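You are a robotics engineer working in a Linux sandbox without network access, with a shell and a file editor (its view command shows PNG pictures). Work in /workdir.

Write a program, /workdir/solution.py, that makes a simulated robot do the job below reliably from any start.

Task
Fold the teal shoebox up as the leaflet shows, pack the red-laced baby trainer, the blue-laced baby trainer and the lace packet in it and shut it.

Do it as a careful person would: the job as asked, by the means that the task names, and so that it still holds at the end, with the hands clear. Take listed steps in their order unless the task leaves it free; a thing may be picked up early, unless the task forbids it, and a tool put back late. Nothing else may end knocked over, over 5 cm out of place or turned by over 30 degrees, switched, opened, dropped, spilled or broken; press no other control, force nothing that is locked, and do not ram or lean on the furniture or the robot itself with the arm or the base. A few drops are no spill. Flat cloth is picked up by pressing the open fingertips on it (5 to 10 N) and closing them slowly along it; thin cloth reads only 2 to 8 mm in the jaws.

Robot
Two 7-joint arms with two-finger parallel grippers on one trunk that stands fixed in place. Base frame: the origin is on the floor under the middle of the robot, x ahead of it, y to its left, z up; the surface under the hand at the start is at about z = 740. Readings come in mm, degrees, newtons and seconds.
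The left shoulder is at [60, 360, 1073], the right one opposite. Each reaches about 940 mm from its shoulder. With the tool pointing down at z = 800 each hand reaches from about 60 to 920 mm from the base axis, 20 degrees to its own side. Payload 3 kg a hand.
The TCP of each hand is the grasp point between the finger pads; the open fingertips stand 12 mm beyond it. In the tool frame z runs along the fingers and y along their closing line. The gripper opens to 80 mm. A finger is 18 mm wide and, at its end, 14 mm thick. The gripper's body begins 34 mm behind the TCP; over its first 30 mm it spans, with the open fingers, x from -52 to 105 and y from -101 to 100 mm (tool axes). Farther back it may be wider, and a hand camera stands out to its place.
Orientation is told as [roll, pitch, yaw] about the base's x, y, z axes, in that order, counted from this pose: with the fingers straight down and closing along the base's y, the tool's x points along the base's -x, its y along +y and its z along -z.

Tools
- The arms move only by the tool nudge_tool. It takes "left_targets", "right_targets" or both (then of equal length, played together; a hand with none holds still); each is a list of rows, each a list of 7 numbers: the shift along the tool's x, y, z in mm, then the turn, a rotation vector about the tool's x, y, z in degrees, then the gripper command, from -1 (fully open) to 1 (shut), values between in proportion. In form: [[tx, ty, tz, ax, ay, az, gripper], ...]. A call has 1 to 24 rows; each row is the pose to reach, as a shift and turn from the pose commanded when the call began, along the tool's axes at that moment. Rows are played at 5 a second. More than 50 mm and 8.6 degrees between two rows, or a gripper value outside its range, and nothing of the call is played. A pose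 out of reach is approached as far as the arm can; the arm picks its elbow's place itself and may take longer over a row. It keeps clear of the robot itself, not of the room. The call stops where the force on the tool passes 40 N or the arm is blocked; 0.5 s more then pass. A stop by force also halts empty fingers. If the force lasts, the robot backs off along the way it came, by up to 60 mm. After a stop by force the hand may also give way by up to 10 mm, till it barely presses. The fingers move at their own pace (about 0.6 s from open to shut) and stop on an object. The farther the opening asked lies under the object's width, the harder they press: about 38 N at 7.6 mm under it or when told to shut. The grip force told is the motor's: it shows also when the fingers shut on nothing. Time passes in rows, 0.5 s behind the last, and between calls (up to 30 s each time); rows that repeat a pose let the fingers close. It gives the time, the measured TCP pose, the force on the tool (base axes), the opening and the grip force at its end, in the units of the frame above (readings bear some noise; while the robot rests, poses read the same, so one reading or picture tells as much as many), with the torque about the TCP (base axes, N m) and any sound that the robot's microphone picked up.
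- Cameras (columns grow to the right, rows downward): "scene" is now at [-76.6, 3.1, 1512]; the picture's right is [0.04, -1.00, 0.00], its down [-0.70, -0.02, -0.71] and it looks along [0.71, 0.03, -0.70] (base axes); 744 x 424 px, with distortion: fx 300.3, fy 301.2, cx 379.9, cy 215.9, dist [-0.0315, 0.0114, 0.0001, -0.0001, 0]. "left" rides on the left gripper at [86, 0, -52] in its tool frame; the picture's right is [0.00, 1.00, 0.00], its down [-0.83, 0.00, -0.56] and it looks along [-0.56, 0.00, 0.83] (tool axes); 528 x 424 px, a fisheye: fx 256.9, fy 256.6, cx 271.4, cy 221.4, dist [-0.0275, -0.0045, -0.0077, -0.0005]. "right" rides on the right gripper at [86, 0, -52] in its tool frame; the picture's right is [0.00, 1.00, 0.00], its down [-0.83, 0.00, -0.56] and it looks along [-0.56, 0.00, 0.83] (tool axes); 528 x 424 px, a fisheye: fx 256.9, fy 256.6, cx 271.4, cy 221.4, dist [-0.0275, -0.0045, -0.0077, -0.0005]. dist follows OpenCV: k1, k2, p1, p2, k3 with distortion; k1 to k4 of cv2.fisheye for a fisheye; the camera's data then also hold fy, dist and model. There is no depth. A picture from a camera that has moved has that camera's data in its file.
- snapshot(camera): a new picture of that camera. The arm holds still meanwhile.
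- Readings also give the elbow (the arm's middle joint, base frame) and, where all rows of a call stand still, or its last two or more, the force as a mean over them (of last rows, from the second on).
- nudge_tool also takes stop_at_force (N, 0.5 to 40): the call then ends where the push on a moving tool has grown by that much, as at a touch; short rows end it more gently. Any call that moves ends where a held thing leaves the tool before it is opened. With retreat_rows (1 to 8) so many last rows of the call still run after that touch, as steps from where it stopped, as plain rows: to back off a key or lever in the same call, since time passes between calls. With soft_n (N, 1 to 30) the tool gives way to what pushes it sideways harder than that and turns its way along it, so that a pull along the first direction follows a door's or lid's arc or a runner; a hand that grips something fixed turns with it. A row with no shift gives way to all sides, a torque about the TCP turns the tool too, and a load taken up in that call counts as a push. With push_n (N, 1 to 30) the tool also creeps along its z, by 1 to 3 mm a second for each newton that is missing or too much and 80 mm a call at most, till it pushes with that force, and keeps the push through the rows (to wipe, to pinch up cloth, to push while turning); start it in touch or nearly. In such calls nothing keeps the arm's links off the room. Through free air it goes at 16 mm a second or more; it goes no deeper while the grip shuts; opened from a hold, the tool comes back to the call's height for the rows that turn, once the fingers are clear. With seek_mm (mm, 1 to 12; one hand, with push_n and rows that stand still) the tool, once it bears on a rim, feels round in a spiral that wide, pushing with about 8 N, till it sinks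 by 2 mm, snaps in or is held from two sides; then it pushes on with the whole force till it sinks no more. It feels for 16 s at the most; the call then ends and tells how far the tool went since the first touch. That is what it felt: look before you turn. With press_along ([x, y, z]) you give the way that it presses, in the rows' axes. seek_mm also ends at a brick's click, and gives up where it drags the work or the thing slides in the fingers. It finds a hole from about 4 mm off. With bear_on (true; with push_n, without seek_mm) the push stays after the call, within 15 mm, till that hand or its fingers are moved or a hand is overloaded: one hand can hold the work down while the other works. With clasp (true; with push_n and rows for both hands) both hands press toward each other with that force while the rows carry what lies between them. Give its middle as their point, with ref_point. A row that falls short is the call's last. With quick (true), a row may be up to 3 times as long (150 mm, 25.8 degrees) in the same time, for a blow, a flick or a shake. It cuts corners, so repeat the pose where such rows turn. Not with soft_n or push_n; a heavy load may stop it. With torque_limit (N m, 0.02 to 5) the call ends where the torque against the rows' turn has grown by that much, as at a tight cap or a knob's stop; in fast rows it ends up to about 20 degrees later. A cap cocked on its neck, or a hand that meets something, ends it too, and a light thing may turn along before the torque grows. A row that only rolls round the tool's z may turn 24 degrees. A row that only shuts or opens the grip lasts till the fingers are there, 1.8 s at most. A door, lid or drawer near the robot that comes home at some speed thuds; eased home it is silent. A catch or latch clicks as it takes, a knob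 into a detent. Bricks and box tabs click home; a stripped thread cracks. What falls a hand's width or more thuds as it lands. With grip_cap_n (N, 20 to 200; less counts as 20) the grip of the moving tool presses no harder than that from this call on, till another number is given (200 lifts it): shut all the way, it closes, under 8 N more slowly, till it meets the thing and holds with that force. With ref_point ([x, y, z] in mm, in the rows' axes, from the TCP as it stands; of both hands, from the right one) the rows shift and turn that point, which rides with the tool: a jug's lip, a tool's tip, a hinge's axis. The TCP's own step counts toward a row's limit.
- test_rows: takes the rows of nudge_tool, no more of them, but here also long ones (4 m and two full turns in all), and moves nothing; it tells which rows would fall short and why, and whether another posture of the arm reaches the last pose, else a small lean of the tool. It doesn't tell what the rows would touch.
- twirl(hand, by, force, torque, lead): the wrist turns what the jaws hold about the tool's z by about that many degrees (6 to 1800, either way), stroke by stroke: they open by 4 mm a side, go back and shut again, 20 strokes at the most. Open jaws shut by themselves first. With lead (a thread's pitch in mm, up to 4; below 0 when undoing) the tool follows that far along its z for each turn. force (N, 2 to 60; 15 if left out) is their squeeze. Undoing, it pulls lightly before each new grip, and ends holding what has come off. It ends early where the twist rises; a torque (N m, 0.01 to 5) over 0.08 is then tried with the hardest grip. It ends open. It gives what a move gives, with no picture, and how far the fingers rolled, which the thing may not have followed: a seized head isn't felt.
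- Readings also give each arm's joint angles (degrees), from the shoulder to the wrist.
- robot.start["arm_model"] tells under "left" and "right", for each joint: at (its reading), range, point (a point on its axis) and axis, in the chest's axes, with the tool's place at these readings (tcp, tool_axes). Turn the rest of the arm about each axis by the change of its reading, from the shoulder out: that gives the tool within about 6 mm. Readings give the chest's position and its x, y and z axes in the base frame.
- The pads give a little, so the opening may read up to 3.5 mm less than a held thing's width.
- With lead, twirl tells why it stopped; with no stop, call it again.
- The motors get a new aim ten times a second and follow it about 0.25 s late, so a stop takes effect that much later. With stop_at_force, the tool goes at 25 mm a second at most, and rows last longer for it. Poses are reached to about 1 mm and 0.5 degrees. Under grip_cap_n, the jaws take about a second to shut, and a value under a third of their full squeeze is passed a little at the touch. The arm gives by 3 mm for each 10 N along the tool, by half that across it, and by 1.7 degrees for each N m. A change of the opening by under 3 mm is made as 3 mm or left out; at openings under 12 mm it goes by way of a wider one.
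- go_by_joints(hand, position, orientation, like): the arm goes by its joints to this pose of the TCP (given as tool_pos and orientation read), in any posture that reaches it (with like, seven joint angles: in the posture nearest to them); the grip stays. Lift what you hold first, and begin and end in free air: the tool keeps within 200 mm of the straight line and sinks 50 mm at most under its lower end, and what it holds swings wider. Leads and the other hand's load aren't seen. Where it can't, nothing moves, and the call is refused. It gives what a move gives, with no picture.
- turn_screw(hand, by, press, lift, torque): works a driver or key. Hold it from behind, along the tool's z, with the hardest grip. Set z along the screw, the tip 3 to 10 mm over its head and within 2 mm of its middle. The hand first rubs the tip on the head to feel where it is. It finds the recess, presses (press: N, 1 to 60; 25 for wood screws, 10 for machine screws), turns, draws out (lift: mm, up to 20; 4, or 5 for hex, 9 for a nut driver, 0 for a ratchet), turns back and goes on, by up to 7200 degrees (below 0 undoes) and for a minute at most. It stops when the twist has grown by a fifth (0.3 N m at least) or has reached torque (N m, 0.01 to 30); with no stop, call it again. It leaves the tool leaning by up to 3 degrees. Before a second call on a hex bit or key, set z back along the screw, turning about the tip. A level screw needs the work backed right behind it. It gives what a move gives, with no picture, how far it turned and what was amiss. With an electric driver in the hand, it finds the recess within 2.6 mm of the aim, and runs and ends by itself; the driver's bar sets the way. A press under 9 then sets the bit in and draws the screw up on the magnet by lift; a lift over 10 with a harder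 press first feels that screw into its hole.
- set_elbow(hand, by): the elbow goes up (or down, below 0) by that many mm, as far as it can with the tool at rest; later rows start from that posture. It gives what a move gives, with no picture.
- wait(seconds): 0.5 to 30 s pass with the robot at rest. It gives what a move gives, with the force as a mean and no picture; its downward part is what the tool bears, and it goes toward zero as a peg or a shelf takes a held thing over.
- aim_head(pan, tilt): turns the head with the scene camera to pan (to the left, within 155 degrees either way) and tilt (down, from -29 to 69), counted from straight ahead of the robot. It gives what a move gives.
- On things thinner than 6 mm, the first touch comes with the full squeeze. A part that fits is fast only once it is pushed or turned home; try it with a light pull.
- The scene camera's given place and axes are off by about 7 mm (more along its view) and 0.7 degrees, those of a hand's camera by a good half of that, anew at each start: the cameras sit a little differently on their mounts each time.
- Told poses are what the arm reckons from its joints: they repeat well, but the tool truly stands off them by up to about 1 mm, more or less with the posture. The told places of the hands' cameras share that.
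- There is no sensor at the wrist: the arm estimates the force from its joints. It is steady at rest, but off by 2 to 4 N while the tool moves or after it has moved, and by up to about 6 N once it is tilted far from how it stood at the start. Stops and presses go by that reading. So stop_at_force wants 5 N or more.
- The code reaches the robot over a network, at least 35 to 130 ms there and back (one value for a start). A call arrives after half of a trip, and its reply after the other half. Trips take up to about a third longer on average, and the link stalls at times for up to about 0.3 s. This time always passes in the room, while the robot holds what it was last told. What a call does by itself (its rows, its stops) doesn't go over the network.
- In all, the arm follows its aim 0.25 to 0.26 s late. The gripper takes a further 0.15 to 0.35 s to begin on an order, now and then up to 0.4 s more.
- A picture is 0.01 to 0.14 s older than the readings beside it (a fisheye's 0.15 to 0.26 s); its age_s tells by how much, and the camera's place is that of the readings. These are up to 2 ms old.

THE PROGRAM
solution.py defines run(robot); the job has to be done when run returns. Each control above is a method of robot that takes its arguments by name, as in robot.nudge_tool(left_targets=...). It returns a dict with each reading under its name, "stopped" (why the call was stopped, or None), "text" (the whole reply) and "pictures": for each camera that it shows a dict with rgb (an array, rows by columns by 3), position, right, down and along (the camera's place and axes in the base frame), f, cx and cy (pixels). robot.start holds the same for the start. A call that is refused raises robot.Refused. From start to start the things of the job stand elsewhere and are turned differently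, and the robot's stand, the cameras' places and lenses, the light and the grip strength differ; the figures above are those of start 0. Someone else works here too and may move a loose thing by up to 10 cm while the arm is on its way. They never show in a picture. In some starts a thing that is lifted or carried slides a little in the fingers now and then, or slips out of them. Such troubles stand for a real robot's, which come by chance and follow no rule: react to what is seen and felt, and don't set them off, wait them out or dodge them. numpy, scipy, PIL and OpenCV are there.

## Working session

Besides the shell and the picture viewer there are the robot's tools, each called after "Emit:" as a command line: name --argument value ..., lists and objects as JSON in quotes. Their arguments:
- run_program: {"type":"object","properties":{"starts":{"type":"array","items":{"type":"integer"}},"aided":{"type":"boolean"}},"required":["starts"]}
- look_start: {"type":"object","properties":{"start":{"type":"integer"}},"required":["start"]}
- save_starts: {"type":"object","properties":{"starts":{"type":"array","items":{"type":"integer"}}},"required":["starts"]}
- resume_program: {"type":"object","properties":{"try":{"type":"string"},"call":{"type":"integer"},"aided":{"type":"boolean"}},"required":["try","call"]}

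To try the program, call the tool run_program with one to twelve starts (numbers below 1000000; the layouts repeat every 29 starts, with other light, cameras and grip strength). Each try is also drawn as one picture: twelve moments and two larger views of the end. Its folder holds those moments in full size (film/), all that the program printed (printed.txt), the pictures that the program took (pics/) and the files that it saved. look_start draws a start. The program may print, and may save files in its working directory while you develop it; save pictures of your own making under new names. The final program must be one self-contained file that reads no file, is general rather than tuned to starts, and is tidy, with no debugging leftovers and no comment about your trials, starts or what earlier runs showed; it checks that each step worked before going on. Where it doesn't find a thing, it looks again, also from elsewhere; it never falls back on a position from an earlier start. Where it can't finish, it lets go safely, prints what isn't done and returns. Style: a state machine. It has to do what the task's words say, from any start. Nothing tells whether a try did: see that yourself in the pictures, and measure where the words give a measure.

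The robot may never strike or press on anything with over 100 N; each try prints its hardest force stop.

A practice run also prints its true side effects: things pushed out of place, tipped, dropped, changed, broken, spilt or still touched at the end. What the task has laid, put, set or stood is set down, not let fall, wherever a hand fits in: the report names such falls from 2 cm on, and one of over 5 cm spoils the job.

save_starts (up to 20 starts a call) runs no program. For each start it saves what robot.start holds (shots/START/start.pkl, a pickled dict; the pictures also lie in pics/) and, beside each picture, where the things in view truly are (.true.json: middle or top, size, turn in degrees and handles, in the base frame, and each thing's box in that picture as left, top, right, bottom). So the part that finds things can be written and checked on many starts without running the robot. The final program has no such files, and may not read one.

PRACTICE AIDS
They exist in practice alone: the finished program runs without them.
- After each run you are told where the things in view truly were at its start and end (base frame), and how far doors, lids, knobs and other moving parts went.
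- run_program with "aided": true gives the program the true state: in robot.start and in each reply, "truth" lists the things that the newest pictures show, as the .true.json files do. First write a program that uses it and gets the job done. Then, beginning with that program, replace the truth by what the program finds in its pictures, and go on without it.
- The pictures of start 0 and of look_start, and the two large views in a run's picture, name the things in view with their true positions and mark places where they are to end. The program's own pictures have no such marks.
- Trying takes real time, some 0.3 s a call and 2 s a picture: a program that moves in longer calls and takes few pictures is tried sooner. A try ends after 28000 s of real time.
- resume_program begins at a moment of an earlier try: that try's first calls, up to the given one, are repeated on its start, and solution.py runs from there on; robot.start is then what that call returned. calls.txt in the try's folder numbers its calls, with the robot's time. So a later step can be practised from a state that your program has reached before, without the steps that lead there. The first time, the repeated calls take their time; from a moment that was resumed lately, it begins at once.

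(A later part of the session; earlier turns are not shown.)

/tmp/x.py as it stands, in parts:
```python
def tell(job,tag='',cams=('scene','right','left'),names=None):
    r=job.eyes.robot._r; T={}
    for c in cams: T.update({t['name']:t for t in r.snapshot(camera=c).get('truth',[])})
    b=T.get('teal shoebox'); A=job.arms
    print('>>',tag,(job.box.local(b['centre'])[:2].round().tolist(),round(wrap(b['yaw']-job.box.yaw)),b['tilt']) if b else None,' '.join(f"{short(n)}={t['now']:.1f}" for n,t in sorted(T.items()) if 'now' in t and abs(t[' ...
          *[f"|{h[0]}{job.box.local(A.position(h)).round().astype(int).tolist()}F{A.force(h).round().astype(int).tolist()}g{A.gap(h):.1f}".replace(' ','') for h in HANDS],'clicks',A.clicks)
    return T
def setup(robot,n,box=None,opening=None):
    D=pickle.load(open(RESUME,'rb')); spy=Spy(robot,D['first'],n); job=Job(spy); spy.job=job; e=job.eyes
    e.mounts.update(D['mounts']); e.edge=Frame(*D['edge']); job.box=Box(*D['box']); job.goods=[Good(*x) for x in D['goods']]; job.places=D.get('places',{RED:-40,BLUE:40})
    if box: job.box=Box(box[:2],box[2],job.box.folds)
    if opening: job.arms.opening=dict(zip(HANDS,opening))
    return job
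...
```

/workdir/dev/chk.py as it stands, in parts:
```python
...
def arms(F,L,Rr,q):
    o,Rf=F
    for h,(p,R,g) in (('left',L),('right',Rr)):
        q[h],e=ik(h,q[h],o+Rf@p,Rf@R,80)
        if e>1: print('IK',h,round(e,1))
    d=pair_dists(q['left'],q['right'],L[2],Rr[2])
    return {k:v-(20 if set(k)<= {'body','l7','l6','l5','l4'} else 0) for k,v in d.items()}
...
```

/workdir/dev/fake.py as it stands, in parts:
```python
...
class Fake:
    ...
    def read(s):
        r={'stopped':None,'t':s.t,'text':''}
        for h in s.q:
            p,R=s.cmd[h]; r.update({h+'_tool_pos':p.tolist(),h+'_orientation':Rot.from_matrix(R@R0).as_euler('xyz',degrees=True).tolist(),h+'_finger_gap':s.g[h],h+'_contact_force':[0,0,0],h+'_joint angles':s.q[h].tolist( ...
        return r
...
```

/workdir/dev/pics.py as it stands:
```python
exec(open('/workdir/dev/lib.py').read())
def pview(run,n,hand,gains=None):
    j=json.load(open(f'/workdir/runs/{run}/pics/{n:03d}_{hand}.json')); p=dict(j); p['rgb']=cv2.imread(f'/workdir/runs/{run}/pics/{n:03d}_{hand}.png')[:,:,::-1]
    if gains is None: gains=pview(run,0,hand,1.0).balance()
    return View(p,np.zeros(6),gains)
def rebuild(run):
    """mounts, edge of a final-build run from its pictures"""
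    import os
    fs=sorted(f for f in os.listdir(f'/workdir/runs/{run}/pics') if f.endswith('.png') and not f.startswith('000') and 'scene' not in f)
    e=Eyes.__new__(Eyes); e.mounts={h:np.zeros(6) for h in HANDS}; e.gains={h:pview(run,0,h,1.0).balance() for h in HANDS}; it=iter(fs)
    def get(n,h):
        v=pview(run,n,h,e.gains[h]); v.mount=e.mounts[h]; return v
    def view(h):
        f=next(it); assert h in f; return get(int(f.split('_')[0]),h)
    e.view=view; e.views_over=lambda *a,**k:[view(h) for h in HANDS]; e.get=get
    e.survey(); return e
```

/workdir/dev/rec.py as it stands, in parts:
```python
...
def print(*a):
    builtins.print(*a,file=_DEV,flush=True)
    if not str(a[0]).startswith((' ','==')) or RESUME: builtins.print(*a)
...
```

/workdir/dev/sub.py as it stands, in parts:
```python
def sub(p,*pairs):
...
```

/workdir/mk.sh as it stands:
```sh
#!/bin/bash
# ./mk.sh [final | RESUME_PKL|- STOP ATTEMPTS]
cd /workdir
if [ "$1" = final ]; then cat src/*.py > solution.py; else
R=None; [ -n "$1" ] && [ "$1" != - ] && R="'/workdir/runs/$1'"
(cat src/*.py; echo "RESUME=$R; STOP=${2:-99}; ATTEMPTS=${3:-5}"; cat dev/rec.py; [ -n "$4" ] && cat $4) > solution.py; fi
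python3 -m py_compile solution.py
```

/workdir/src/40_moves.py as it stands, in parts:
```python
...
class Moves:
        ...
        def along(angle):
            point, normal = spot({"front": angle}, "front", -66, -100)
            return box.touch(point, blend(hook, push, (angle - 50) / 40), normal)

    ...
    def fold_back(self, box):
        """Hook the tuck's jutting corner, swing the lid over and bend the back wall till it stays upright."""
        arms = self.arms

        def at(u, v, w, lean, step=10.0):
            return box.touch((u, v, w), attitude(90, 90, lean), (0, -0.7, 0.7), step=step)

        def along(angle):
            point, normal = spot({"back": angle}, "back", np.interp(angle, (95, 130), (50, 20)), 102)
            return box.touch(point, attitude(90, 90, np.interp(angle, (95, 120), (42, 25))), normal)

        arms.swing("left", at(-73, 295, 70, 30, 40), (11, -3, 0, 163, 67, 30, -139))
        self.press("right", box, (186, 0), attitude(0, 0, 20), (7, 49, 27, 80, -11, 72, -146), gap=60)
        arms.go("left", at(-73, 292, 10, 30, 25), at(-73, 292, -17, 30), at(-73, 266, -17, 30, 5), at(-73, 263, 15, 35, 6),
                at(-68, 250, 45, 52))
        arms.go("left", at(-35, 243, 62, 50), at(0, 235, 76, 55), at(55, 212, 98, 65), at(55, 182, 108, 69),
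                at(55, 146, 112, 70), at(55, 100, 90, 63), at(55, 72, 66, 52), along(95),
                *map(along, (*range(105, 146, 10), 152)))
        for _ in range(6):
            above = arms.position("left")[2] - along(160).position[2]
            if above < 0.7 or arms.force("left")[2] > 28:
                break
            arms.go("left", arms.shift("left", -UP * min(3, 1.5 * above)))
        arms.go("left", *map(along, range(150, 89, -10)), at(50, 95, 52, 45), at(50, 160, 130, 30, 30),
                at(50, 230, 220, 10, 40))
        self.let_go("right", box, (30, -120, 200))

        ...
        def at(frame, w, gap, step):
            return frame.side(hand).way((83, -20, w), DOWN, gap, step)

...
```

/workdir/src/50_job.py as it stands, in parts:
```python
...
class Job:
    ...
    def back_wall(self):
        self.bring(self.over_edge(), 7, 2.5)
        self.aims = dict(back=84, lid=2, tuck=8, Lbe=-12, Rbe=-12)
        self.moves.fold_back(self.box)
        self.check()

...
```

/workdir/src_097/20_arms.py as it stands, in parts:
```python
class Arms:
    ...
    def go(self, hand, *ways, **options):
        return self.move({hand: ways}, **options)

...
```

```bash
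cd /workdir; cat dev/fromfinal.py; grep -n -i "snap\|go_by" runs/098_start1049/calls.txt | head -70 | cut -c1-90
```

```text
# python3 dev/fromfinal.py RUN STATE_I CALL_OF_SECOND_SNAPSHOT   (state pkl for a final-build run)
exec(open('/workdir/dev/pics.py').read())
import os
run,i,n=sys.argv[1],int(sys.argv[2]),int(sys.argv[3]); s=int(run.split('start')[1]); st,T=shot(s)
calls=[l.split() for l in open(f'/workdir/runs/{run}/calls.txt')]; snaps=[int(c[0]) for c in calls if c[-1]=='snapshot']
fs=sorted((f for f in os.listdir(f'/workdir/runs/{run}/pics') if f.endswith('.png') and not f.startswith('000')),key=lambda f:int(f.split('_')[0]))
pic=dict(zip(snaps,fs)); e=rebuild(run)
views=[e.get(int(pic[k].split('_')[0]),pic[k].split('_')[1][:-4]) for k in (n-1,n)]
F={}
if i>=2: F.update(front=65)
if i>=3: F.update(back=84,lid=2,tuck=8)
if i>=4: F.update(Lfe=88,Lbe=86,front=60,back=70)
if i>=5: F.update(Rfe=88,Rbe=86,front=65,back=75)
for k,c in ((6,'R'),(7,'L')):
    if i>=k: F.update({'front':90,'back':89,**{c+x:90 for x in('fe','be','out','top','in')}})
b=e.best([Box((520,0),-90 if i>2 else 0,F).searched(views)],views); b=e.best([Box(b.origin,b.yaw,F)],views); print(b.origin,b.yaw,{k:round(v) for k,v in b.folds.items()},b.misfit(views))
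goods=[(k,np.array([*T[v]['centre'][:2],746.]),T[v]['yaw'],(0,0)) for k,v in {RED:'red-laced baby trainer',BLUE:'blue-laced baby trainer',PACKET:'lace packet'}.items() if v in T]
pickle.dump(dict(i=i,n=n,first={k:st[k] for k in('arm_model','pictures')},mounts=e.mounts,edge=(e.edge.origin,e.edge.yaw),box=(b.origin,b.yaw,b.folds),goods=goods,places={},aims={},clicks=0),open(f'/workdir/runs/{run}/state_{n}.pkl','wb'))
1:1 0.2 s snapshot
2:2 0.4 s snapshot
3:3 1.9 s go_by_joints
5:5 4.7 s go_by_joints
7:7 5.5 s snapshot
8:8 5.7 s snapshot
9:9 9.8 s go_by_joints
11:11 14.7 s go_by_joints
13:13 15.6 s snapshot
14:14 15.7 s snapshot
15:15 18.2 s go_by_joints
17:17 21.4 s go_by_joints
19:19 22.3 s snapshot
20:20 22.5 s snapshot
21:21 26.3 s go_by_joints
23:23 30.5 s go_by_joints
25:25 31.4 s snapshot
26:26 31.5 s snapshot
27:27 34.3 s go_by_joints
29:29 37.6 s go_by_joints
31:31 38.5 s snapshot
32:32 38.7 s snapshot
36:36 47.5 s snapshot
37:37 47.6 s snapshot
41:41 55.0 s snapshot
42:42 55.2 s snapshot
46:46 63.6 s snapshot
47:47 63.7 s snapshot
51:51 72.4 s snapshot
52:52 72.5 s snapshot
56:56 81.0 s snapshot
57:57 81.1 s snapshot
61:61 90.0 s snapshot
62:62 90.1 s snapshot
66:66 98.3 s snapshot
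67:67 98.5 s snapshot
71:71 107.1 s snapshot
72:72 107.2 s snapshot
76:76 115.3 s snapshot
77:77 115.5 s snapshot
81:81 123.7 s snapshot
82:82 123.8 s snapshot
86:86 130.6 s snapshot
87:87 130.8 s snapshot
91:91 137.2 s snapshot
92:92 137.3 s snapshot
93:93 139.5 s go_by_joints
95:95 142.3 s go_by_joints
97:97 143.2 s snapshot
98:98 143.4 s snapshot
99:99 146.4 s go_by_joints
101:101 150.3 s go_by_joints
110:110 173.1 s go_by_joints
112:112 176.5 s go_by_joints
114:114 177.9 s snapshot
115:115 178.1 s snapshot
116:116 181.1 s go_by_joints
118:118 185.4 s go_by_joints
134:134 223.0 s go_by_joints
136:136 227.2 s go_by_joints
138:138 228.6 s snapshot
139:139 228.8 s snapshot
141:141 236.2 s go_by_joints
148:148 251.4 s go_by_joints
150:150 254.6 s go_by_joints
152:152 256.2 s snapshot
153:153 256.3 s snapshot
154:154 259.1 s go_by_joints
156:156 261.5 s go_by_joints
170:170 298.9 s go_by_joints
```

```bash
cd /workdir; python3 dev/fromfinal.py 098_start1049 2 115; cat > /tmp/e.py <<'E'
def run(robot):
    job=setup(robot,115); A=job.arms
    mv=A.move
    def f(paths,**o):
        if list(paths)==['left'] and len(paths['left'])>2:
            for w in paths['left']:
                mv({'left':[w]},**o); tell(job,job.eyes.robot.n,cams=('scene',),names=('back','lid','tuck','front'))
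            return False
        try: return mv(paths,**o)
        finally: tell(job,job.eyes.robot.n,cams=('scene',),names=('back','lid','tuck','front'))
    A.move=f
    try: job.back_wall()
    except (Trouble) as t: print('T',t)
E
cat dev/trace.py /tmp/e.py > /tmp/x.py; ./mk.sh 098_start1049/state_115.pkl 99 1 /tmp/x.py
```

```text
[423.67438143 -29.88330185 746.        ] 0.05086676517862543 {'front': 63} 0.013423708833713991
```

Emit:
resume_program --try "098_start1049" --call 115 --aided true

```text
start 1049: the program ran to its end; ended at 246 s after 92 calls; force stops 0; side effects: none; picture: runs/106_start1049/film.png
truly, at the start (base frame, mm): teal shoebox middle [535.0, 25.0, 747.0], turned -90.0 degrees; red-laced baby trainer middle [647.0, 290.0, 766.0], turned 143.0 degrees; teal shoebox inside top [539.0, 25.0, 748.0], turned -90.0 degrees; blue-laced baby trainer middle [664.0, -201.0, 766.0], turned 73.0 degrees; lace packet middle [514.0, -222.0, 755.0], turned -84.0 degrees; teal shoebox right inner wall middle [535.0, -150.0, 747.0], turned to -0.0 degrees (shut 90.0, open 0.0); teal shoebox right wall top middle [535.0, -120.0, 747.0], turned to -0.0 degrees (shut 90.0, open 0.0); teal shoebox right outer wall middle [535.0, -89.0, 747.0], turned to 0.0 degrees (shut 90.0, open 0.0); teal shoebox right front ear middle [452.0, -83.0, 747.0], turned to -0.0 degrees (shut 90.0, open 0.0); teal shoebox right back ear middle [618.0, -83.0, 747.0], turned to 0.0 degrees (shut 90.0, open 0.0); teal shoebox left inner wall middle [535.0, 201.0, 747.0], turned to -0.0 degrees (shut 90.0, open 0.0); teal shoebox left back ear middle [618.0, 133.0, 747.0], turned to 0.0 degrees (shut 90.0, open 0.0); teal shoebox left wall top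 middle [535.0, 171.0, 747.0], turned to -0.0 degrees (shut 90.0, open 0.0); teal shoebox left lid wing middle [705.0, 124.0, 747.0], turned to 0.0 degrees (shut 90.0, open 0.0); teal shoebox left outer wall middle [535.0, 140.0, 747.0], turned to 0.0 degrees (shut 90.0, open 0.0); teal shoebox right lid wing middle [705.0, -74.0, 747.0], turned to 0.0 degrees (shut 90.0, open 0.0)
truly, at the end (base frame, mm): teal shoebox middle [427.0, -33.0, 747.0], turned 1.0 degrees; red-laced baby trainer middle [647.0, 290.0, 766.0], turned 143.0 degrees; teal shoebox inside top [427.0, -29.0, 748.0], turned 1.0 degrees; blue-laced baby trainer middle [664.0, -201.0, 766.0], turned 73.0 degrees; lace packet middle [514.0, -222.0, 755.0], turned -84.0 degrees; teal shoebox tuck flap middle [426.0, 17.0, 939.0], turned to 3.8 degrees (shut 90.0, open 0.0); teal shoebox lid middle [426.0, 21.0, 859.0], turned to 3.2 degrees (shut 90.0, open 0.0); teal shoebox left lid wing middle [327.0, 20.0, 861.0], turned to 0.0 degrees (shut 90.0, open 0.0); teal shoebox right lid wing middle [525.0, 23.0, 861.0], turned to 0.0 degrees (shut 90.0, open 0.0); teal shoebox front wall middle [428.0, -103.0, 771.0], turned to 59.6 degrees (shut 90.0, open 0.0); teal shoebox back wall middle [426.0, 23.0, 776.0], turned to 89.1 degrees (shut 90.0, open 0.0); teal shoebox left front ear middle [320.0, -104.0, 770.0], turned to 0.0 degrees (shut 90.0, open 0.0); teal shoebox left back ear middle [319.0, 28.0, 774.0], turned to -15.1 degrees (shut 90.0, open 0.0); teal shoebox right back ear middle [533.0, 31.0, 774.0], turned to -15.1 degrees (shut 90.0, open 0.0); teal shoebox right front ear middle [536.0, -101.0, 770.0], turned to 0.6 degrees (shut 90.0, open 0.0); teal shoebox left outer wall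 middle [313.0, -35.0, 746.0], turned to -1.7 degrees (shut 90.0, open 0.0)
truly, parts that move: teal shoebox right inner wall turns from 90 (shut) to 0 (open) degrees: -0 at the start, -0 to 9.1 on the way, 0.1 at the end; teal shoebox right wall top turns from 90 (shut) to 0 (open) degrees: -0 at the start, -0.2 to 9.2 on the way, 0 at the end; teal shoebox right outer wall turns from 90 (shut) to 0 (open) degrees: 0 at the start, -1.5 to 2 on the way, -0.1 at the end; teal shoebox right front ear turns from 90 (shut) to 0 (open) degrees: -0 at the start, -0 to 0.6 on the way, 0.6 at the end; teal shoebox right back ear turns from 90 (shut) to 0 (open) degrees: 0 at the start, -35.6 to 1.4 on the way, -15.1 at the end; teal shoebox left inner wall turns from 90 (shut) to 0 (open) degrees: -0 at the start, -0 to 0.1 on the way, 0.1 at the end; teal shoebox left back ear turns from 90 (shut) to 0 (open) degrees: 0 at the start, -35.6 to 0 on the way, -15.1 at the end; teal shoebox left wall top turns from 90 (shut) to 0 (open) degrees: -0 at the start, -0.1 to -0 on the way, -0.1 at the end
,16]F[-1,-1,20]g60.0 clicks 0
>> 142 ([5.0, -5.0], 1, 0) back=146.1 front=59.6 lid=4.0 |l[21,24,37]F[-2,6,7]g0.0 |r[189,-1,16]F[-1,-2,20]g60.0 clicks 0
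>> 143 ([5.0, -5.0], 1, 0) back=148.9 front=59.6 lid=4.0 |l[21,22,35]F[-1,3,6]g0.0 |r[189,-1,16]F[-1,-2,20]g60.0 clicks 0
>> 144 ([5.0, -5.0], 1, 0) back=150.7 front=59.6 lid=4.0 |l[21,21,33]F[-1,1,11]g0.0 |r[189,-1,16]F[0,-2,20]g60.0 clicks 0
>> 145 ([5.0, -5.0], 1, 0) back=152.8 front=59.6 lid=4.0 |l[21,21,32]F[-2,-1,14]g0.0 |r[189,-1,16]F[0,-1,20]g60.0 clicks 0
>> 146 ([5.0, -5.0], 1, 0) back=154.8 front=59.6 lid=4.0 |l[21,20,30]F[-2,-2,18]g0.0 |r[189,-1,16]F[0,-1,20]g60.0 clicks 0
>> 147 ([5.0, -5.0], 1, 0) back=155.6 front=59.6 lid=4.0 |l[21,20,30]F[-2,-2,18]g0.0 |r[189,-1,16]F[0,-1,20]g60.0 clicks 0
>> 148 ([5.0, -5.0], 1, 0) back=146.5 front=59.6 lid=4.1 |l[21,24,37]F[1,2,0]g0.0 |r[189,-1,16]F[-1,-1,20]g60.0 clicks 0
>> 149 ([5.0, -4.0], 1, 0) back=136.1 front=59.6 lid=4.1 |l[21,31,42]F[0,0,1]g0.0 |r[189,-1,16]F[0,-2,20]g60.0 clicks 0
>> 150 ([5.0, -4.0], 1, 0) back=125.7 front=59.6 lid=4.0 |l[21,38,47]F[0,0,0]g0.0 |r[189,-1,16]F[0,-2,20]g60.0 clicks 0
>> 151 ([5.0, -4.0], 1, 0) back=115.6 front=59.6 lid=3.6 |l[29,46,50]F[0,1,0]g0.0 |r[189,-1,16]F[-1,-2,21]g60.0 clicks 0
>> 152 ([5.0, -4.0], 1, 0) back=105.8 front=59.6 lid=3.3 |l[38,54,52]F[1,0,0]g0.0 |r[189,-1,16]F[-1,-2,21]g60.0 clicks 0
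>> 153 ([5.0, -4.0], 1, 0) back=96.0 front=59.6 lid=3.2 tuck=3.8 |l[46,63,52]F[0,1,1]g0.0 |r[189,-1,16]F[-1,-2,21]g60.0 clicks 0
>> 154 ([5.0, -4.0], 1, 0) back=89.4 front=59.6 lid=3.2 tuck=3.8 |l[50,71,52]F[1,2,2]g0.0 |r[189,-1,16]F[-1,-2,21]g60.0 clicks 0
>> 155 ([5.0, -4.0], 1, 0) back=89.4 lid=3.2 tuck=3.8 |l[51,110,55]F[0,0,1]g0.0 |r[189,-1,16]F[-1,-2,20]g60.0 clicks 0
>> 156 ([5.0, -4.0], 1, 0) back=89.4 lid=3.2 tuck=3.8 |l[50,175,137]F[1,0,2]g0.0 |r[189,0,16]F[0,-1,19]g60.0 clicks 0
>> 157 ([5.0, -4.0], 1, 0) back=89.4 front=59.6 lid=3.2 tuck=3.8 |l[49,241,231]F[2,0,0]g0.0 |r[189,0,16]F[-1,-2,20]g60.0 clicks 0
>> 158 ([3.0, -3.0], 1, 0) back=89.1 lid=3.2 tuck=3.8 |l[50,241,231]F[1,1,-1]g0.0 |r[215,-120,208]F[0,1,-2]g60.0 clicks 0
>> 160 ([3.0, -3.0], 1, 0) back=89.1 front=59.6 lid=3.2 tuck=3.8 |l[50,241,231]F[1,0,0]g0.0 |r[0,-140,265]F[1,3,-1]g80.0 clicks 0
>> 162 ([3.0, -3.0], 1, 0) back=89.1 front=59.6 lid=3.2 tuck=3.8 |l[0,140,265]F[-1,1,0]g80.0 |r[0,-140,265]F[1,4,0]g80.0 clicks 0
  box 164 [426. -34.] 0.9 ('err', [-0.9, -1.4], -0.1) m0.018 back=89/89 lid=2/3 tuck=3/4 Lbe=-17/-15 Rbe=-16/-15 front=62/60
```

```bash
cd /workdir; cut -c1-130 runs/106_start1049/dev.txt | head -32; cat runs/098_start1049/calls.txt | sed -n 116,140p | cut -c1-80; ls runs/098_start1049/pics | sed -n 60,90p
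```

```text
>> 117 ([1.0, -0.0], 0, 0) front=62.4 |l[-72,308,76]F[1,1,0]g0.0 |r[0,-90,265]F[1,2,-1]g80.0 clicks 0
>> 119 ([1.0, -0.0], 0, 0) front=62.4 |l[-73,308,76]F[0,2,1]g0.0 |r[185,-1,126]F[0,2,-1]g60.0 clicks 0
>> 120 ([2.0, -0.0], 0, 0) front=62.4 |l[-73,308,76]F[0,2,1]g0.0 |r[185,0,16]F[-2,1,9]g60.0 clicks 0
>> 121 ([2.0, -0.0], 0, 0) front=62.4 |l[-73,308,76]F[0,2,1]g0.0 |r[185,0,16]F[-5,-2,18]g60.0 clicks 0
>> 122 ([2.0, -0.0], 0, 0) front=62.4 |l[-73,308,77]F[0,2,1]g0.0 |r[185,0,16]F[-6,-2,20]g60.0 clicks 0
>> 123 ([2.0, -0.0], 0, 0) front=62.4 |l[-73,308,76]F[0,2,1]g0.0 |r[186,0,16]F[-7,-3,23]g60.0 clicks 0
>> 124 ([2.0, -0.0], 0, 0) front=62.4 |l[-74,305,16]F[1,1,0]g0.0 |r[186,0,16]F[-7,-2,23]g60.0 clicks 0
>> 125 ([2.0, -0.0], 0, 0) front=62.4 |l[-73,305,-11]F[0,1,1]g0.0 |r[186,0,16]F[-7,0,23]g60.0 clicks 0
>> 126 ([2.0, -0.0], 0, 0) front=62.4 |l[-73,279,-11]F[0,1,0]g0.0 |r[186,0,16]F[-7,0,23]g60.0 clicks 0
>> 127 ([2.0, -0.0], 0, 1) front=62.3 lid=3.3 |l[-73,277,20]F[-1,2,0]g0.0 |r[186,0,16]F[-5,0,22]g60.0 clicks 0
>> 128 ([4.0, -2.0], 0, 2) lid=7.4 |l[-68,265,46]F[0,2,1]g0.0 |r[188,-1,16]F[-2,-1,21]g60.0 clicks 0
>> 129 ([6.0, -1.0], 0, 6) back=9.6 lid=8.4 tuck=6.3 |l[-35,258,64]F[-1,2,0]g0.0 |r[189,-1,16]F[-1,-1,21]g60.0 clicks 0
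>> 130 ([7.0, -1.0], 0, 11) back=10.7 lid=9.3 tuck=6.4 |l[0,250,76]F[1,2,0]g0.0 |r[189,-1,16]F[-2,-2,21]g60.0 clicks 0
>> 131 ([13.0, -1.0], 0, 20) back=15.1 lid=11.6 tuck=5.5 |l[56,227,96]F[1,1,2]g0.0 |r[189,-1,16]F[-1,-2,20]g60.0 clicks 0
>> 132 ([7.0, -1.0], 0, 11) back=25.7 lid=16.1 tuck=3.1 |l[55,197,105]F[0,1,2]g0.0 |r[189,-1,16]F[-1,-1,20]g60.0 clicks 0
>> 133 ([5.0, -1.0], 0, 0) back=42.3 lid=14.3 tuck=3.8 |l[55,160,108]F[1,0,1]g0.0 |r[189,-1,16]F[-1,-1,20]g60.0 clicks 0
>> 134 ([5.0, -1.0], 0, 0) back=59.4 lid=10.1 tuck=3.8 |l[56,115,89]F[1,1,0]g0.0 |r[189,-1,16]F[-1,-1,20]g60.0 clicks 0
>> 135 ([5.0, -1.0], 0, 0) back=74.6 lid=5.9 tuck=3.8 |l[56,88,68]F[1,2,1]g0.0 |r[189,-1,16]F[-1,-1,21]g60.0 clicks 0
>> 136 ([5.0, -1.0], 0, 0) back=93.2 front=59.6 lid=3.8 tuck=3.8 |l[51,68,52]F[2,3,1]g0.0 |r[189,-1,16]F[-1,-1,20]g60.0 clicks 0
>> 137 ([5.0, -1.0], 0, 0) back=103.3 front=59.6 lid=3.8 |l[42,59,53]F[1,4,0]g0.0 |r[189,-1,16]F[-1,-1,20]g60.0 clicks 0
>> 138 ([5.0, -1.0], 0, 0) back=112.4 front=59.6 lid=3.8 |l[33,51,52]F[0,2,0]g0.0 |r[189,-1,16]F[-1,-1,20]g60.0 clicks 0
>> 139 ([5.0, -1.0], 0, 0) back=123.6 front=59.6 lid=3.8 |l[25,42,49]F[0,3,0]g0.0 |r[189,-1,16]F[-1,-1,20]g60.0 clicks 0
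>> 140 ([5.0, -1.0], 0, 0) back=133.1 front=59.6 lid=4.0 |l[21,35,45]F[2,3,1]g0.0 |r[189,-1,16]F[-1,-1,20]g60.0 clicks 0
>> 141 ([5.0, -2.0], 0, 0) back=141.7 front=59.6 lid=4.0 |l[21,28,40]F[1,6,1]g0.0 |r[189,-1,16]F[-1,-1,20]g60.0 clicks 0
>> 142 ([5.0, -5.0], 1, 0) back=146.1 front=59.6 lid=4.0 |l[21,24,37]F[-2,6,7]g0.0 |r[189,-1,16]F[-1,-2,20]g60.0 clicks 0
>> 143 ([5.0, -5.0], 1, 0) back=148.9 front=59.6 lid=4.0 |l[21,22,35]F[-1,3,6]g0.0 |r[189,-1,16]F[-1,-2,20]g60.0 clicks 0
>> 144 ([5.0, -5.0], 1, 0) back=150.7 front=59.6 lid=4.0 |l[21,21,33]F[-1,1,11]g0.0 |r[189,-1,16]F[0,-2,20]g60.0 clicks 0
>> 145 ([5.0, -5.0], 1, 0) back=152.8 front=59.6 lid=4.0 |l[21,21,32]F[-2,-1,14]g0.0 |r[189,-1,16]F[0,-1,20]g60.0 clicks 0
>> 146 ([5.0, -5.0], 1, 0) back=154.8 front=59.6 lid=4.0 |l[21,20,30]F[-2,-2,18]g0.0 |r[189,-1,16]F[0,-1,20]g60.0 clicks 0
>> 147 ([5.0, -5.0], 1, 0) back=155.6 front=59.6 lid=4.0 |l[21,20,30]F[-2,-2,18]g0.0 |r[189,-1,16]F[0,-1,20]g60.0 clicks 0
>> 148 ([5.0, -5.0], 1, 0) back=146.5 front=59.6 lid=4.1 |l[21,24,37]F[1,2,0]g0.0 |r[189,-1,16]F[-1,-1,20]g60.0 clicks 0
>> 149 ([5.0, -4.0], 1, 0) back=136.1 front=59.6 lid=4.1 |l[21,31,42]F[0,0,1]g0.0 |r[189,-1,16]F[0,-2,20]g60.0 clicks 0
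116 181.1 s go_by_joints
117 182.6 s nudge_tool
118 185.4 s go_by_joints
119 186.7 s nudge_tool
120 188.9 s nudge_tool
121 189.7 s nudge_tool
122 190.5 s nudge_tool
123 191.3 s nudge_tool
124 196.1 s nudge_tool
125 201.5 s nudge_tool
126 206.7 s nudge_tool
127 207.5 s nudge_tool
128 208.3 s nudge_tool
129 209.1 s nudge_tool
130 209.9 s nudge_tool
131 216.1 s nudge_tool
132 217.0 s nudge_tool
133 220.1 s nudge_tool
134 223.0 s go_by_joints
135 225.1 s nudge_tool
136 227.2 s go_by_joints
137 228.5 s nudge_tool
138 228.6 s snapshot
139 228.8 s snapshot
140 233.1 s nudge_tool
089_left.png
090_right.json
090_right.png
095_left.json
095_left.png
096_right.json
096_right.png
101_left.json
101_left.png
102_right.json
102_right.png
107_left.json
107_left.png
108_right.json
108_right.png
113_left.json
113_left.png
114_right.json
114_right.png
120_left.json
120_left.png
121_right.json
121_right.png
140_left.json
140_left.png
141_right.json
141_right.png
169_left.json
169_left.png
170_right.json
170_right.png
```

```bash
cd /workdir; cat > /tmp/e.py <<'E'
def run(robot):
    job=setup(robot,115); A=job.arms
    pl=A.play
    def f(part,o):
        try: return pl(part,o)
        finally:
            if 'left' in part: tell(job,(job.eyes.robot.n,len(part['left'])),cams=('scene',),names=('back','lid','tuck'))
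    A.play=f
    try: job.back_wall()
    except (Trouble) as t: print('T',t)
E
cat dev/trace.py /tmp/e.py > /tmp/x.py; ./mk.sh 098_start1049/state_115.pkl 99 1 /tmp/x.py
```

```text
(no output)
```

Emit:
resume_program --try "098_start1049" --call 115 --aided true

```text
start 1049: the program ran to its end; ended at 228 s after 35 calls; force stops 0; side effects: none; picture: runs/107_start1049/film.png
truly, at the start (base frame, mm): teal shoebox middle [535.0, 25.0, 747.0], turned -90.0 degrees; red-laced baby trainer middle [647.0, 290.0, 766.0], turned 143.0 degrees; teal shoebox inside top [539.0, 25.0, 748.0], turned -90.0 degrees; blue-laced baby trainer middle [664.0, -201.0, 766.0], turned 73.0 degrees; lace packet middle [514.0, -222.0, 755.0], turned -84.0 degrees; teal shoebox right inner wall middle [535.0, -150.0, 747.0], turned to -0.0 degrees (shut 90.0, open 0.0); teal shoebox right wall top middle [535.0, -120.0, 747.0], turned to -0.0 degrees (shut 90.0, open 0.0); teal shoebox right outer wall middle [535.0, -89.0, 747.0], turned to 0.0 degrees (shut 90.0, open 0.0); teal shoebox right front ear middle [452.0, -83.0, 747.0], turned to -0.0 degrees (shut 90.0, open 0.0); teal shoebox right back ear middle [618.0, -83.0, 747.0], turned to 0.0 degrees (shut 90.0, open 0.0); teal shoebox left inner wall middle [535.0, 201.0, 747.0], turned to -0.0 degrees (shut 90.0, open 0.0); teal shoebox left back ear middle [618.0, 133.0, 747.0], turned to 0.0 degrees (shut 90.0, open 0.0); teal shoebox left wall top middle [535.0, 171.0, 747.0], turned to -0.0 degrees (shut 90.0, open 0.0); teal shoebox left lid wing middle [705.0, 124.0, 747.0], turned to 0.0 degrees (shut 90.0, open 0.0); teal shoebox left outer wall middle [535.0, 140.0, 747.0],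 turned to 0.0 degrees (shut 90.0, open 0.0); teal shoebox right lid wing middle [705.0, -74.0, 747.0], turned to 0.0 degrees (shut 90.0, open 0.0)
truly, at the end (base frame, mm): teal shoebox middle [429.0, -35.0, 747.0], turned 1.0 degrees; red-laced baby trainer middle [647.0, 290.0, 766.0], turned 143.0 degrees; teal shoebox inside top [429.0, -31.0, 748.0], turned 1.0 degrees; blue-laced baby trainer middle [664.0, -201.0, 766.0], turned 73.0 degrees; lace packet middle [514.0, -222.0, 755.0], turned -84.0 degrees; teal shoebox tuck flap middle [428.0, 19.0, 938.0], turned to 16.5 degrees (shut 90.0, open 0.0); teal shoebox lid middle [428.0, 26.0, 859.0], turned to 3.2 degrees (shut 90.0, open 0.0); teal shoebox left lid wing middle [329.0, 25.0, 861.0], turned to 0.0 degrees (shut 90.0, open 0.0); teal shoebox right lid wing middle [527.0, 26.0, 861.0], turned to 0.7 degrees (shut 90.0, open 0.0); teal shoebox front wall middle [429.0, -105.0, 771.0], turned to 59.3 degrees (shut 90.0, open 0.0); teal shoebox back wall middle [428.0, 23.0, 776.0], turned to 86.2 degrees (shut 90.0, open 0.0); teal shoebox left front ear middle [321.0, -105.0, 770.0], turned to 0.0 degrees (shut 90.0, open 0.0); teal shoebox left back ear middle [321.0, 28.0, 773.0], turned to -13.1 degrees (shut 90.0, open 0.0); teal shoebox right front ear middle [537.0, -103.0, 770.0], turned to 0.5 degrees (shut 90.0, open 0.0); teal shoebox right back ear middle [536.0, 30.0, 773.0], turned to -13.1 degrees (shut 90.0, open 0.0); teal shoebox left outer wall middle [314.0, -36.0, 746.0], turned to -2.0 degrees (shut 90.0, open 0.0)
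truly, parts that move: teal shoebox right inner wall turns from 90 (shut) to 0 (open) degrees: -0 at the start, -0 to 1.4 on the way, 0.1 at the end; teal shoebox right wall top turns from 90 (shut) to 0 (open) degrees: -0 at the start, -0.1 to 1.2 on the way, -0.1 at the end; teal shoebox right outer wall turns from 90 (shut) to 0 (open) degrees: 0 at the start, -0.3 to 2 on the way, -0 at the end; teal shoebox right front ear turns from 90 (shut) to 0 (open) degrees: -0 at the start, -0 to 0.5 on the way, 0.5 at the end; teal shoebox right back ear turns from 90 (shut) to 0 (open) degrees: 0 at the start, -31.6 to 1.3 on the way, -13.1 at the end; teal shoebox left inner wall turns from 90 (shut) to 0 (open) degrees: -0 at the start, -0 to -0 on the way, -0 at the end; teal shoebox left back ear turns from 90 (shut) to 0 (open) degrees: 0 at the start, -31.5 to 0 on the way, -13.1 at the end; teal shoebox left wall top turns from 90 (shut) to 0 (open) degrees: -0 at the start, -0 to -0 on the way, -0 at the end
>> (117, 1) ([1.0, -0.0], 0, 0)  |l[-73,308,76]F[1,2,-1]g0.0 |r[0,-90,265]F[0,3,-1]g80.0 clicks 0
>> (124, 21) ([4.0, -2.0], 0, 3) lid=7.8 |l[-69,266,47]F[-2,2,1]g0.0 |r[189,0,16]F[-3,-1,20]g60.0 clicks 0
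>> (125, 24) ([8.0, -0.0], -1, 2) back=44.4 lid=13.5 tuck=16.5 |l[54,151,103]F[1,3,0]g0.0 |r[191,-1,16]F[1,-1,20]g60.0 clicks 0
>> (126, 23) ([7.0, -6.0], 1, 0) back=146.0 lid=4.3 |l[19,23,37]F[-1,8,9]g0.0 |r[190,-1,16]F[0,-3,20]g59.6 clicks 0
>> (127, 1) ([7.0, -6.0], 1, 0) back=148.6 lid=4.3 |l[19,22,34]F[-1,4,10]g0.0 |r[190,-1,16]F[0,-2,20]g59.6 clicks 0
>> (128, 1) ([7.0, -6.0], 1, 0) back=150.9 lid=4.3 |l[19,21,33]F[-2,3,13]g0.0 |r[190,-1,16]F[0,-2,20]g59.6 clicks 0
>> (129, 1) ([7.0, -6.0], 1, 0) back=153.3 lid=4.3 |l[19,19,31]F[-2,-1,16]g0.0 |r[190,-1,16]F[0,-2,20]g59.6 clicks 0
>> (130, 1) ([7.0, -6.0], 1, 0) back=155.0 lid=4.3 |l[19,19,30]F[-3,-1,17]g0.0 |r[190,-1,16]F[0,-2,20]g59.6 clicks 0
>> (131, 24) ([7.0, -5.0], 1, 0) back=86.5 lid=3.2 tuck=16.5 |l[49,218,199]F[1,1,0]g0.0 |r[190,-1,16]F[0,-3,21]g59.6 clicks 0
>> (132, 1) ([7.0, -5.0], 1, 0) back=86.5 lid=3.2 tuck=16.5 |l[49,239,230]F[0,0,0]g0.0 |r[190,-1,16]F[0,-2,20]g59.6 clicks 0
>> (137, 1) ([5.0, -5.0], 1, 0) back=86.2 lid=3.2 tuck=16.5 |l[0,141,265]F[-1,1,0]g80.0 |r[-1,-140,265]F[1,4,0]g80.0 clicks 0
  box 139 [428. -36.] 0.7 ('err', [-1.0, -1.4], -0.3) m0.023 back=87/86 lid=-0/3 tuck=25/16 Lbe=-15/-13 Rbe=-15/-13 front=62/59
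```

```bash
cd /workdir; ls runs/084_start50/*.pkl; cat dev/sub.py; cp src/40_moves.py /tmp/40_before.py; python3 - <<'E'
exec(open('dev/sub.py').read())
sub('src/40_moves.py',("""        arms.go("left", at(-35, 243, 62, 50), at(0, 235, 76, 55), at(55, 212, 98, 65), at(55, 182, 108, 69),
                at(55, 146, 112, 70), at(55, 100, 90, 63), at(55, 72, 66, 52), along(95),
                *map(along, (*range(105, 146, 10), 152)))
""","""        for place in ((-35, 243, 62, 50), (0, 235, 76, 55), (55, 212, 98, 65), (55, 182, 108, 69), (55, 146, 112, 70)):
            arms.go("left", at(*place))
        arms.go("left", at(55, 100, 90, 63), at(55, 72, 66, 52), along(95), *map(along, (*range(105, 146, 10), 152)))
"""))
E
cat dev/trace.py /tmp/e.py > /tmp/x.py; ./mk.sh 098_start1049/state_115.pkl 99 1 /tmp/x.py
```

```text
runs/084_start50/rec.pkl
runs/084_start50/state_1.pkl
runs/084_start50/state_109.pkl
runs/084_start50/state_134.pkl
runs/084_start50/state_169.pkl
runs/084_start50/state_192.pkl
runs/084_start50/state_225.pkl
runs/084_start50/state_238.pkl
runs/084_start50/state_266.pkl
runs/084_start50/state_309.pkl
runs/084_start50/state_34.pkl
def sub(p,*pairs):
    p='/workdir/'+p; s=open(p).read()
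    for a,b in pairs:
        if isinstance(a,tuple):
            i=s.index(a[0]); j=s.index(a[1],i) if a[1] else len(s); s=s[:i]+b+s[j:]
        else:
            assert s.count(a)==1,(p,a,s.count(a)); s=s.replace(a,b)
    open(p,'w').write(s)
```

Emit:
resume_program --try "098_start1049" --call 115 --aided true

```text
start 1049: the program ran to its end; ended at 232 s after 45 calls; force stops 0; side effects: none; picture: runs/108_start1049/film.png
truly, at the start (base frame, mm): teal shoebox middle [535.0, 25.0, 747.0], turned -90.0 degrees; red-laced baby trainer middle [647.0, 290.0, 766.0], turned 143.0 degrees; teal shoebox inside top [539.0, 25.0, 748.0], turned -90.0 degrees; blue-laced baby trainer middle [664.0, -201.0, 766.0], turned 73.0 degrees; lace packet middle [514.0, -222.0, 755.0], turned -84.0 degrees; teal shoebox right inner wall middle [535.0, -150.0, 747.0], turned to -0.0 degrees (shut 90.0, open 0.0); teal shoebox right wall top middle [535.0, -120.0, 747.0], turned to -0.0 degrees (shut 90.0, open 0.0); teal shoebox right outer wall middle [535.0, -89.0, 747.0], turned to 0.0 degrees (shut 90.0, open 0.0); teal shoebox right front ear middle [452.0, -83.0, 747.0], turned to -0.0 degrees (shut 90.0, open 0.0); teal shoebox right back ear middle [618.0, -83.0, 747.0], turned to 0.0 degrees (shut 90.0, open 0.0); teal shoebox left inner wall middle [535.0, 201.0, 747.0], turned to -0.0 degrees (shut 90.0, open 0.0); teal shoebox left back ear middle [618.0, 133.0, 747.0], turned to 0.0 degrees (shut 90.0, open 0.0); teal shoebox left wall top middle [535.0, 171.0, 747.0], turned to -0.0 degrees (shut 90.0, open 0.0); teal shoebox left lid wing middle [705.0, 124.0, 747.0], turned to 0.0 degrees (shut 90.0, open 0.0); teal shoebox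 left outer wall middle [535.0, 140.0, 747.0], turned to 0.0 degrees (shut 90.0, open 0.0); teal shoebox right lid wing middle [705.0, -74.0, 747.0], turned to 0.0 degrees (shut 90.0, open 0.0)
truly, at the end (base frame, mm): teal shoebox middle [428.0, -32.0, 747.0], turned 0.0 degrees; red-laced baby trainer middle [647.0, 290.0, 766.0], turned 143.0 degrees; teal shoebox inside top [428.0, -28.0, 748.0], turned 0.0 degrees; blue-laced baby trainer middle [664.0, -201.0, 766.0], turned 73.0 degrees; lace packet middle [514.0, -222.0, 755.0], turned -84.0 degrees; teal shoebox tuck flap middle [428.0, 8.0, 937.0], turned to 13.6 degrees (shut 90.0, open 0.0); teal shoebox lid middle [428.0, 20.0, 859.0], turned to 5.3 degrees (shut 90.0, open 0.0); teal shoebox left lid wing middle [329.0, 20.0, 860.0], turned to 0.0 degrees (shut 90.0, open 0.0); teal shoebox right lid wing middle [527.0, 20.0, 860.0], turned to 1.3 degrees (shut 90.0, open 0.0); teal shoebox front wall middle [428.0, -102.0, 771.0], turned to 58.9 degrees (shut 90.0, open 0.0); teal shoebox back wall middle [428.0, 25.0, 776.0], turned to 89.4 degrees (shut 90.0, open 0.0); teal shoebox left back ear middle [321.0, 32.0, 774.0], turned to -16.3 degrees (shut 90.0, open 0.0); teal shoebox left front ear middle [320.0, -102.0, 770.0], turned to 0.0 degrees (shut 90.0, open 0.0); teal shoebox right back ear middle [535.0, 31.0, 774.0], turned to -16.3 degrees (shut 90.0, open 0.0); teal shoebox right front ear middle [536.0, -101.0, 770.0], turned to 0.5 degrees (shut 90.0, open 0.0); teal shoebox left outer wall middle [313.0, -32.0, 746.0], turned to -2.0 degrees (shut 90.0, open 0.0)
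truly, parts that move: teal shoebox right inner wall turns from 90 (shut) to 0 (open) degrees: -0 at the start, -0 to 9.1 on the way, 0.1 at the end; teal shoebox right wall top turns from 90 (shut) to 0 (open) degrees: -0 at the start, -0.1 to 9.2 on the way, -0 at the end; teal shoebox right outer wall turns from 90 (shut) to 0 (open) degrees: 0 at the start, -0.1 to 2 on the way, -0 at the end; teal shoebox right front ear turns from 90 (shut) to 0 (open) degrees: -0 at the start, -0 to 0.5 on the way, 0.5 at the end; teal shoebox right back ear turns from 90 (shut) to 0 (open) degrees: 0 at the start, -37.3 to 1.4 on the way, -16.3 at the end; teal shoebox left inner wall turns from 90 (shut) to 0 (open) degrees: -0 at the start, -0 to -0 on the way, -0 at the end; teal shoebox left back ear turns from 90 (shut) to 0 (open) degrees: 0 at the start, -37.2 to 0 on the way, -16.3 at the end; teal shoebox left wall top turns from 90 (shut) to 0 (open) degrees: -0 at the start, -0 to -0 on the way, -0 at the end
>> (117, 1) ([1.0, -0.0], 0, 0)  |l[-72,308,76]F[0,2,0]g0.0 |r[0,-90,265]F[1,2,-1]g80.0 clicks 0
>> (124, 21) ([4.0, -1.0], 0, 3) lid=8.8 tuck=3.6 |l[-68,266,47]F[-4,4,1]g0.0 |r[188,1,16]F[-2,-2,20]g60.0 clicks 0
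>> (125, 4) ([7.0, 2.0], -1, 5) back=7.6 lid=9.4 tuck=16.6 |l[-34,258,63]F[-1,2,0]g0.0 |r[190,0,16]F[1,-2,19]g60.4 clicks 0
>> (126, 4) ([8.0, 2.0], -1, 9) back=9.1 lid=10.3 tuck=16.3 |l[0,250,76]F[0,1,1]g0.0 |r[190,0,16]F[1,-2,20]g60.4 clicks 0
>> (127, 7) ([15.0, 2.0], -1, 20) back=13.2 lid=13.1 tuck=14.4 |l[55,228,95]F[-1,2,0]g0.0 |r[190,0,16]F[1,-2,19]g60.4 clicks 0
>> (128, 4) ([10.0, 2.0], -1, 13) back=23.3 lid=18.7 tuck=13.7 |l[55,197,104]F[0,2,0]g0.0 |r[190,0,16]F[1,-2,19]g60.4 clicks 0
>> (129, 4) ([8.0, 2.0], -1, 6) back=39.1 lid=17.4 tuck=13.7 |l[55,161,109]F[0,2,2]g0.0 |r[190,0,16]F[1,-2,20]g60.4 clicks 0
>> (130, 24) ([6.0, -3.0], 0, 0) back=146.3 lid=6.5 |l[21,24,37]F[-1,6,8]g0.0 |r[189,1,16]F[0,-2,19]g60.0 clicks 0
>> (131, 1) ([6.0, -3.0], 0, 0) back=149.1 lid=6.5 |l[21,22,35]F[-3,3,10]g0.0 |r[189,1,16]F[0,-2,19]g60.0 clicks 0
>> (132, 1) ([6.0, -3.0], 0, 0) back=151.1 lid=6.5 |l[21,21,34]F[-3,3,13]g0.0 |r[189,1,16]F[0,-2,19]g60.0 clicks 0
>> (133, 1) ([6.0, -3.0], 0, 0) back=153.2 lid=6.5 |l[21,21,32]F[0,1,14]g0.0 |r[189,1,16]F[0,-2,19]g60.0 clicks 0
>> (134, 1) ([6.0, -3.0], 0, 0) back=155.0 lid=6.5 |l[21,20,31]F[-1,0,18]g0.0 |r[189,1,16]F[0,-2,19]g60.0 clicks 0
>> (135, 1) ([6.0, -3.0], 0, 0) back=156.3 lid=6.2 |l[21,20,30]F[0,0,20]g0.0 |r[189,1,16]F[1,-2,19]g60.0 clicks 0
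>> (136, 24) ([6.0, -2.0], 0, 0) back=89.7 lid=5.3 tuck=13.6 |l[50,218,199]F[0,0,0]g0.0 |r[189,1,16]F[0,-1,19]g60.0 clicks 0
>> (137, 1) ([6.0, -2.0], 0, 0) back=89.6 lid=5.3 tuck=13.6 |l[51,240,231]F[0,1,0]g0.0 |r[189,1,16]F[1,-1,18]g60.0 clicks 0
>> (142, 1) ([4.0, -2.0], 0, 0) back=89.4 lid=5.3 tuck=13.6 |l[1,140,265]F[0,1,0]g80.0 |r[1,-141,265]F[1,4,0]g80.0 clicks 0
  box 144 [427. -33.] 0.1 ('err', [-1.0, -0.8], 0.1) m0.020 back=90/89 lid=2/5 tuck=22/14 Lbe=-18/-16 Rbe=-18/-16 front=62/59
```

```bash
cd /workdir; cp /tmp/40_before.py src/40_moves.py; ./mk.sh final; cp -r src src_109; md5sum solution.py; grep -c "" solution.py; grep -n "pickle\|RESUME" solution.py | head
```

```text
67a6630a8b23a5342e38af0eee04a241  solution.py
1623
```

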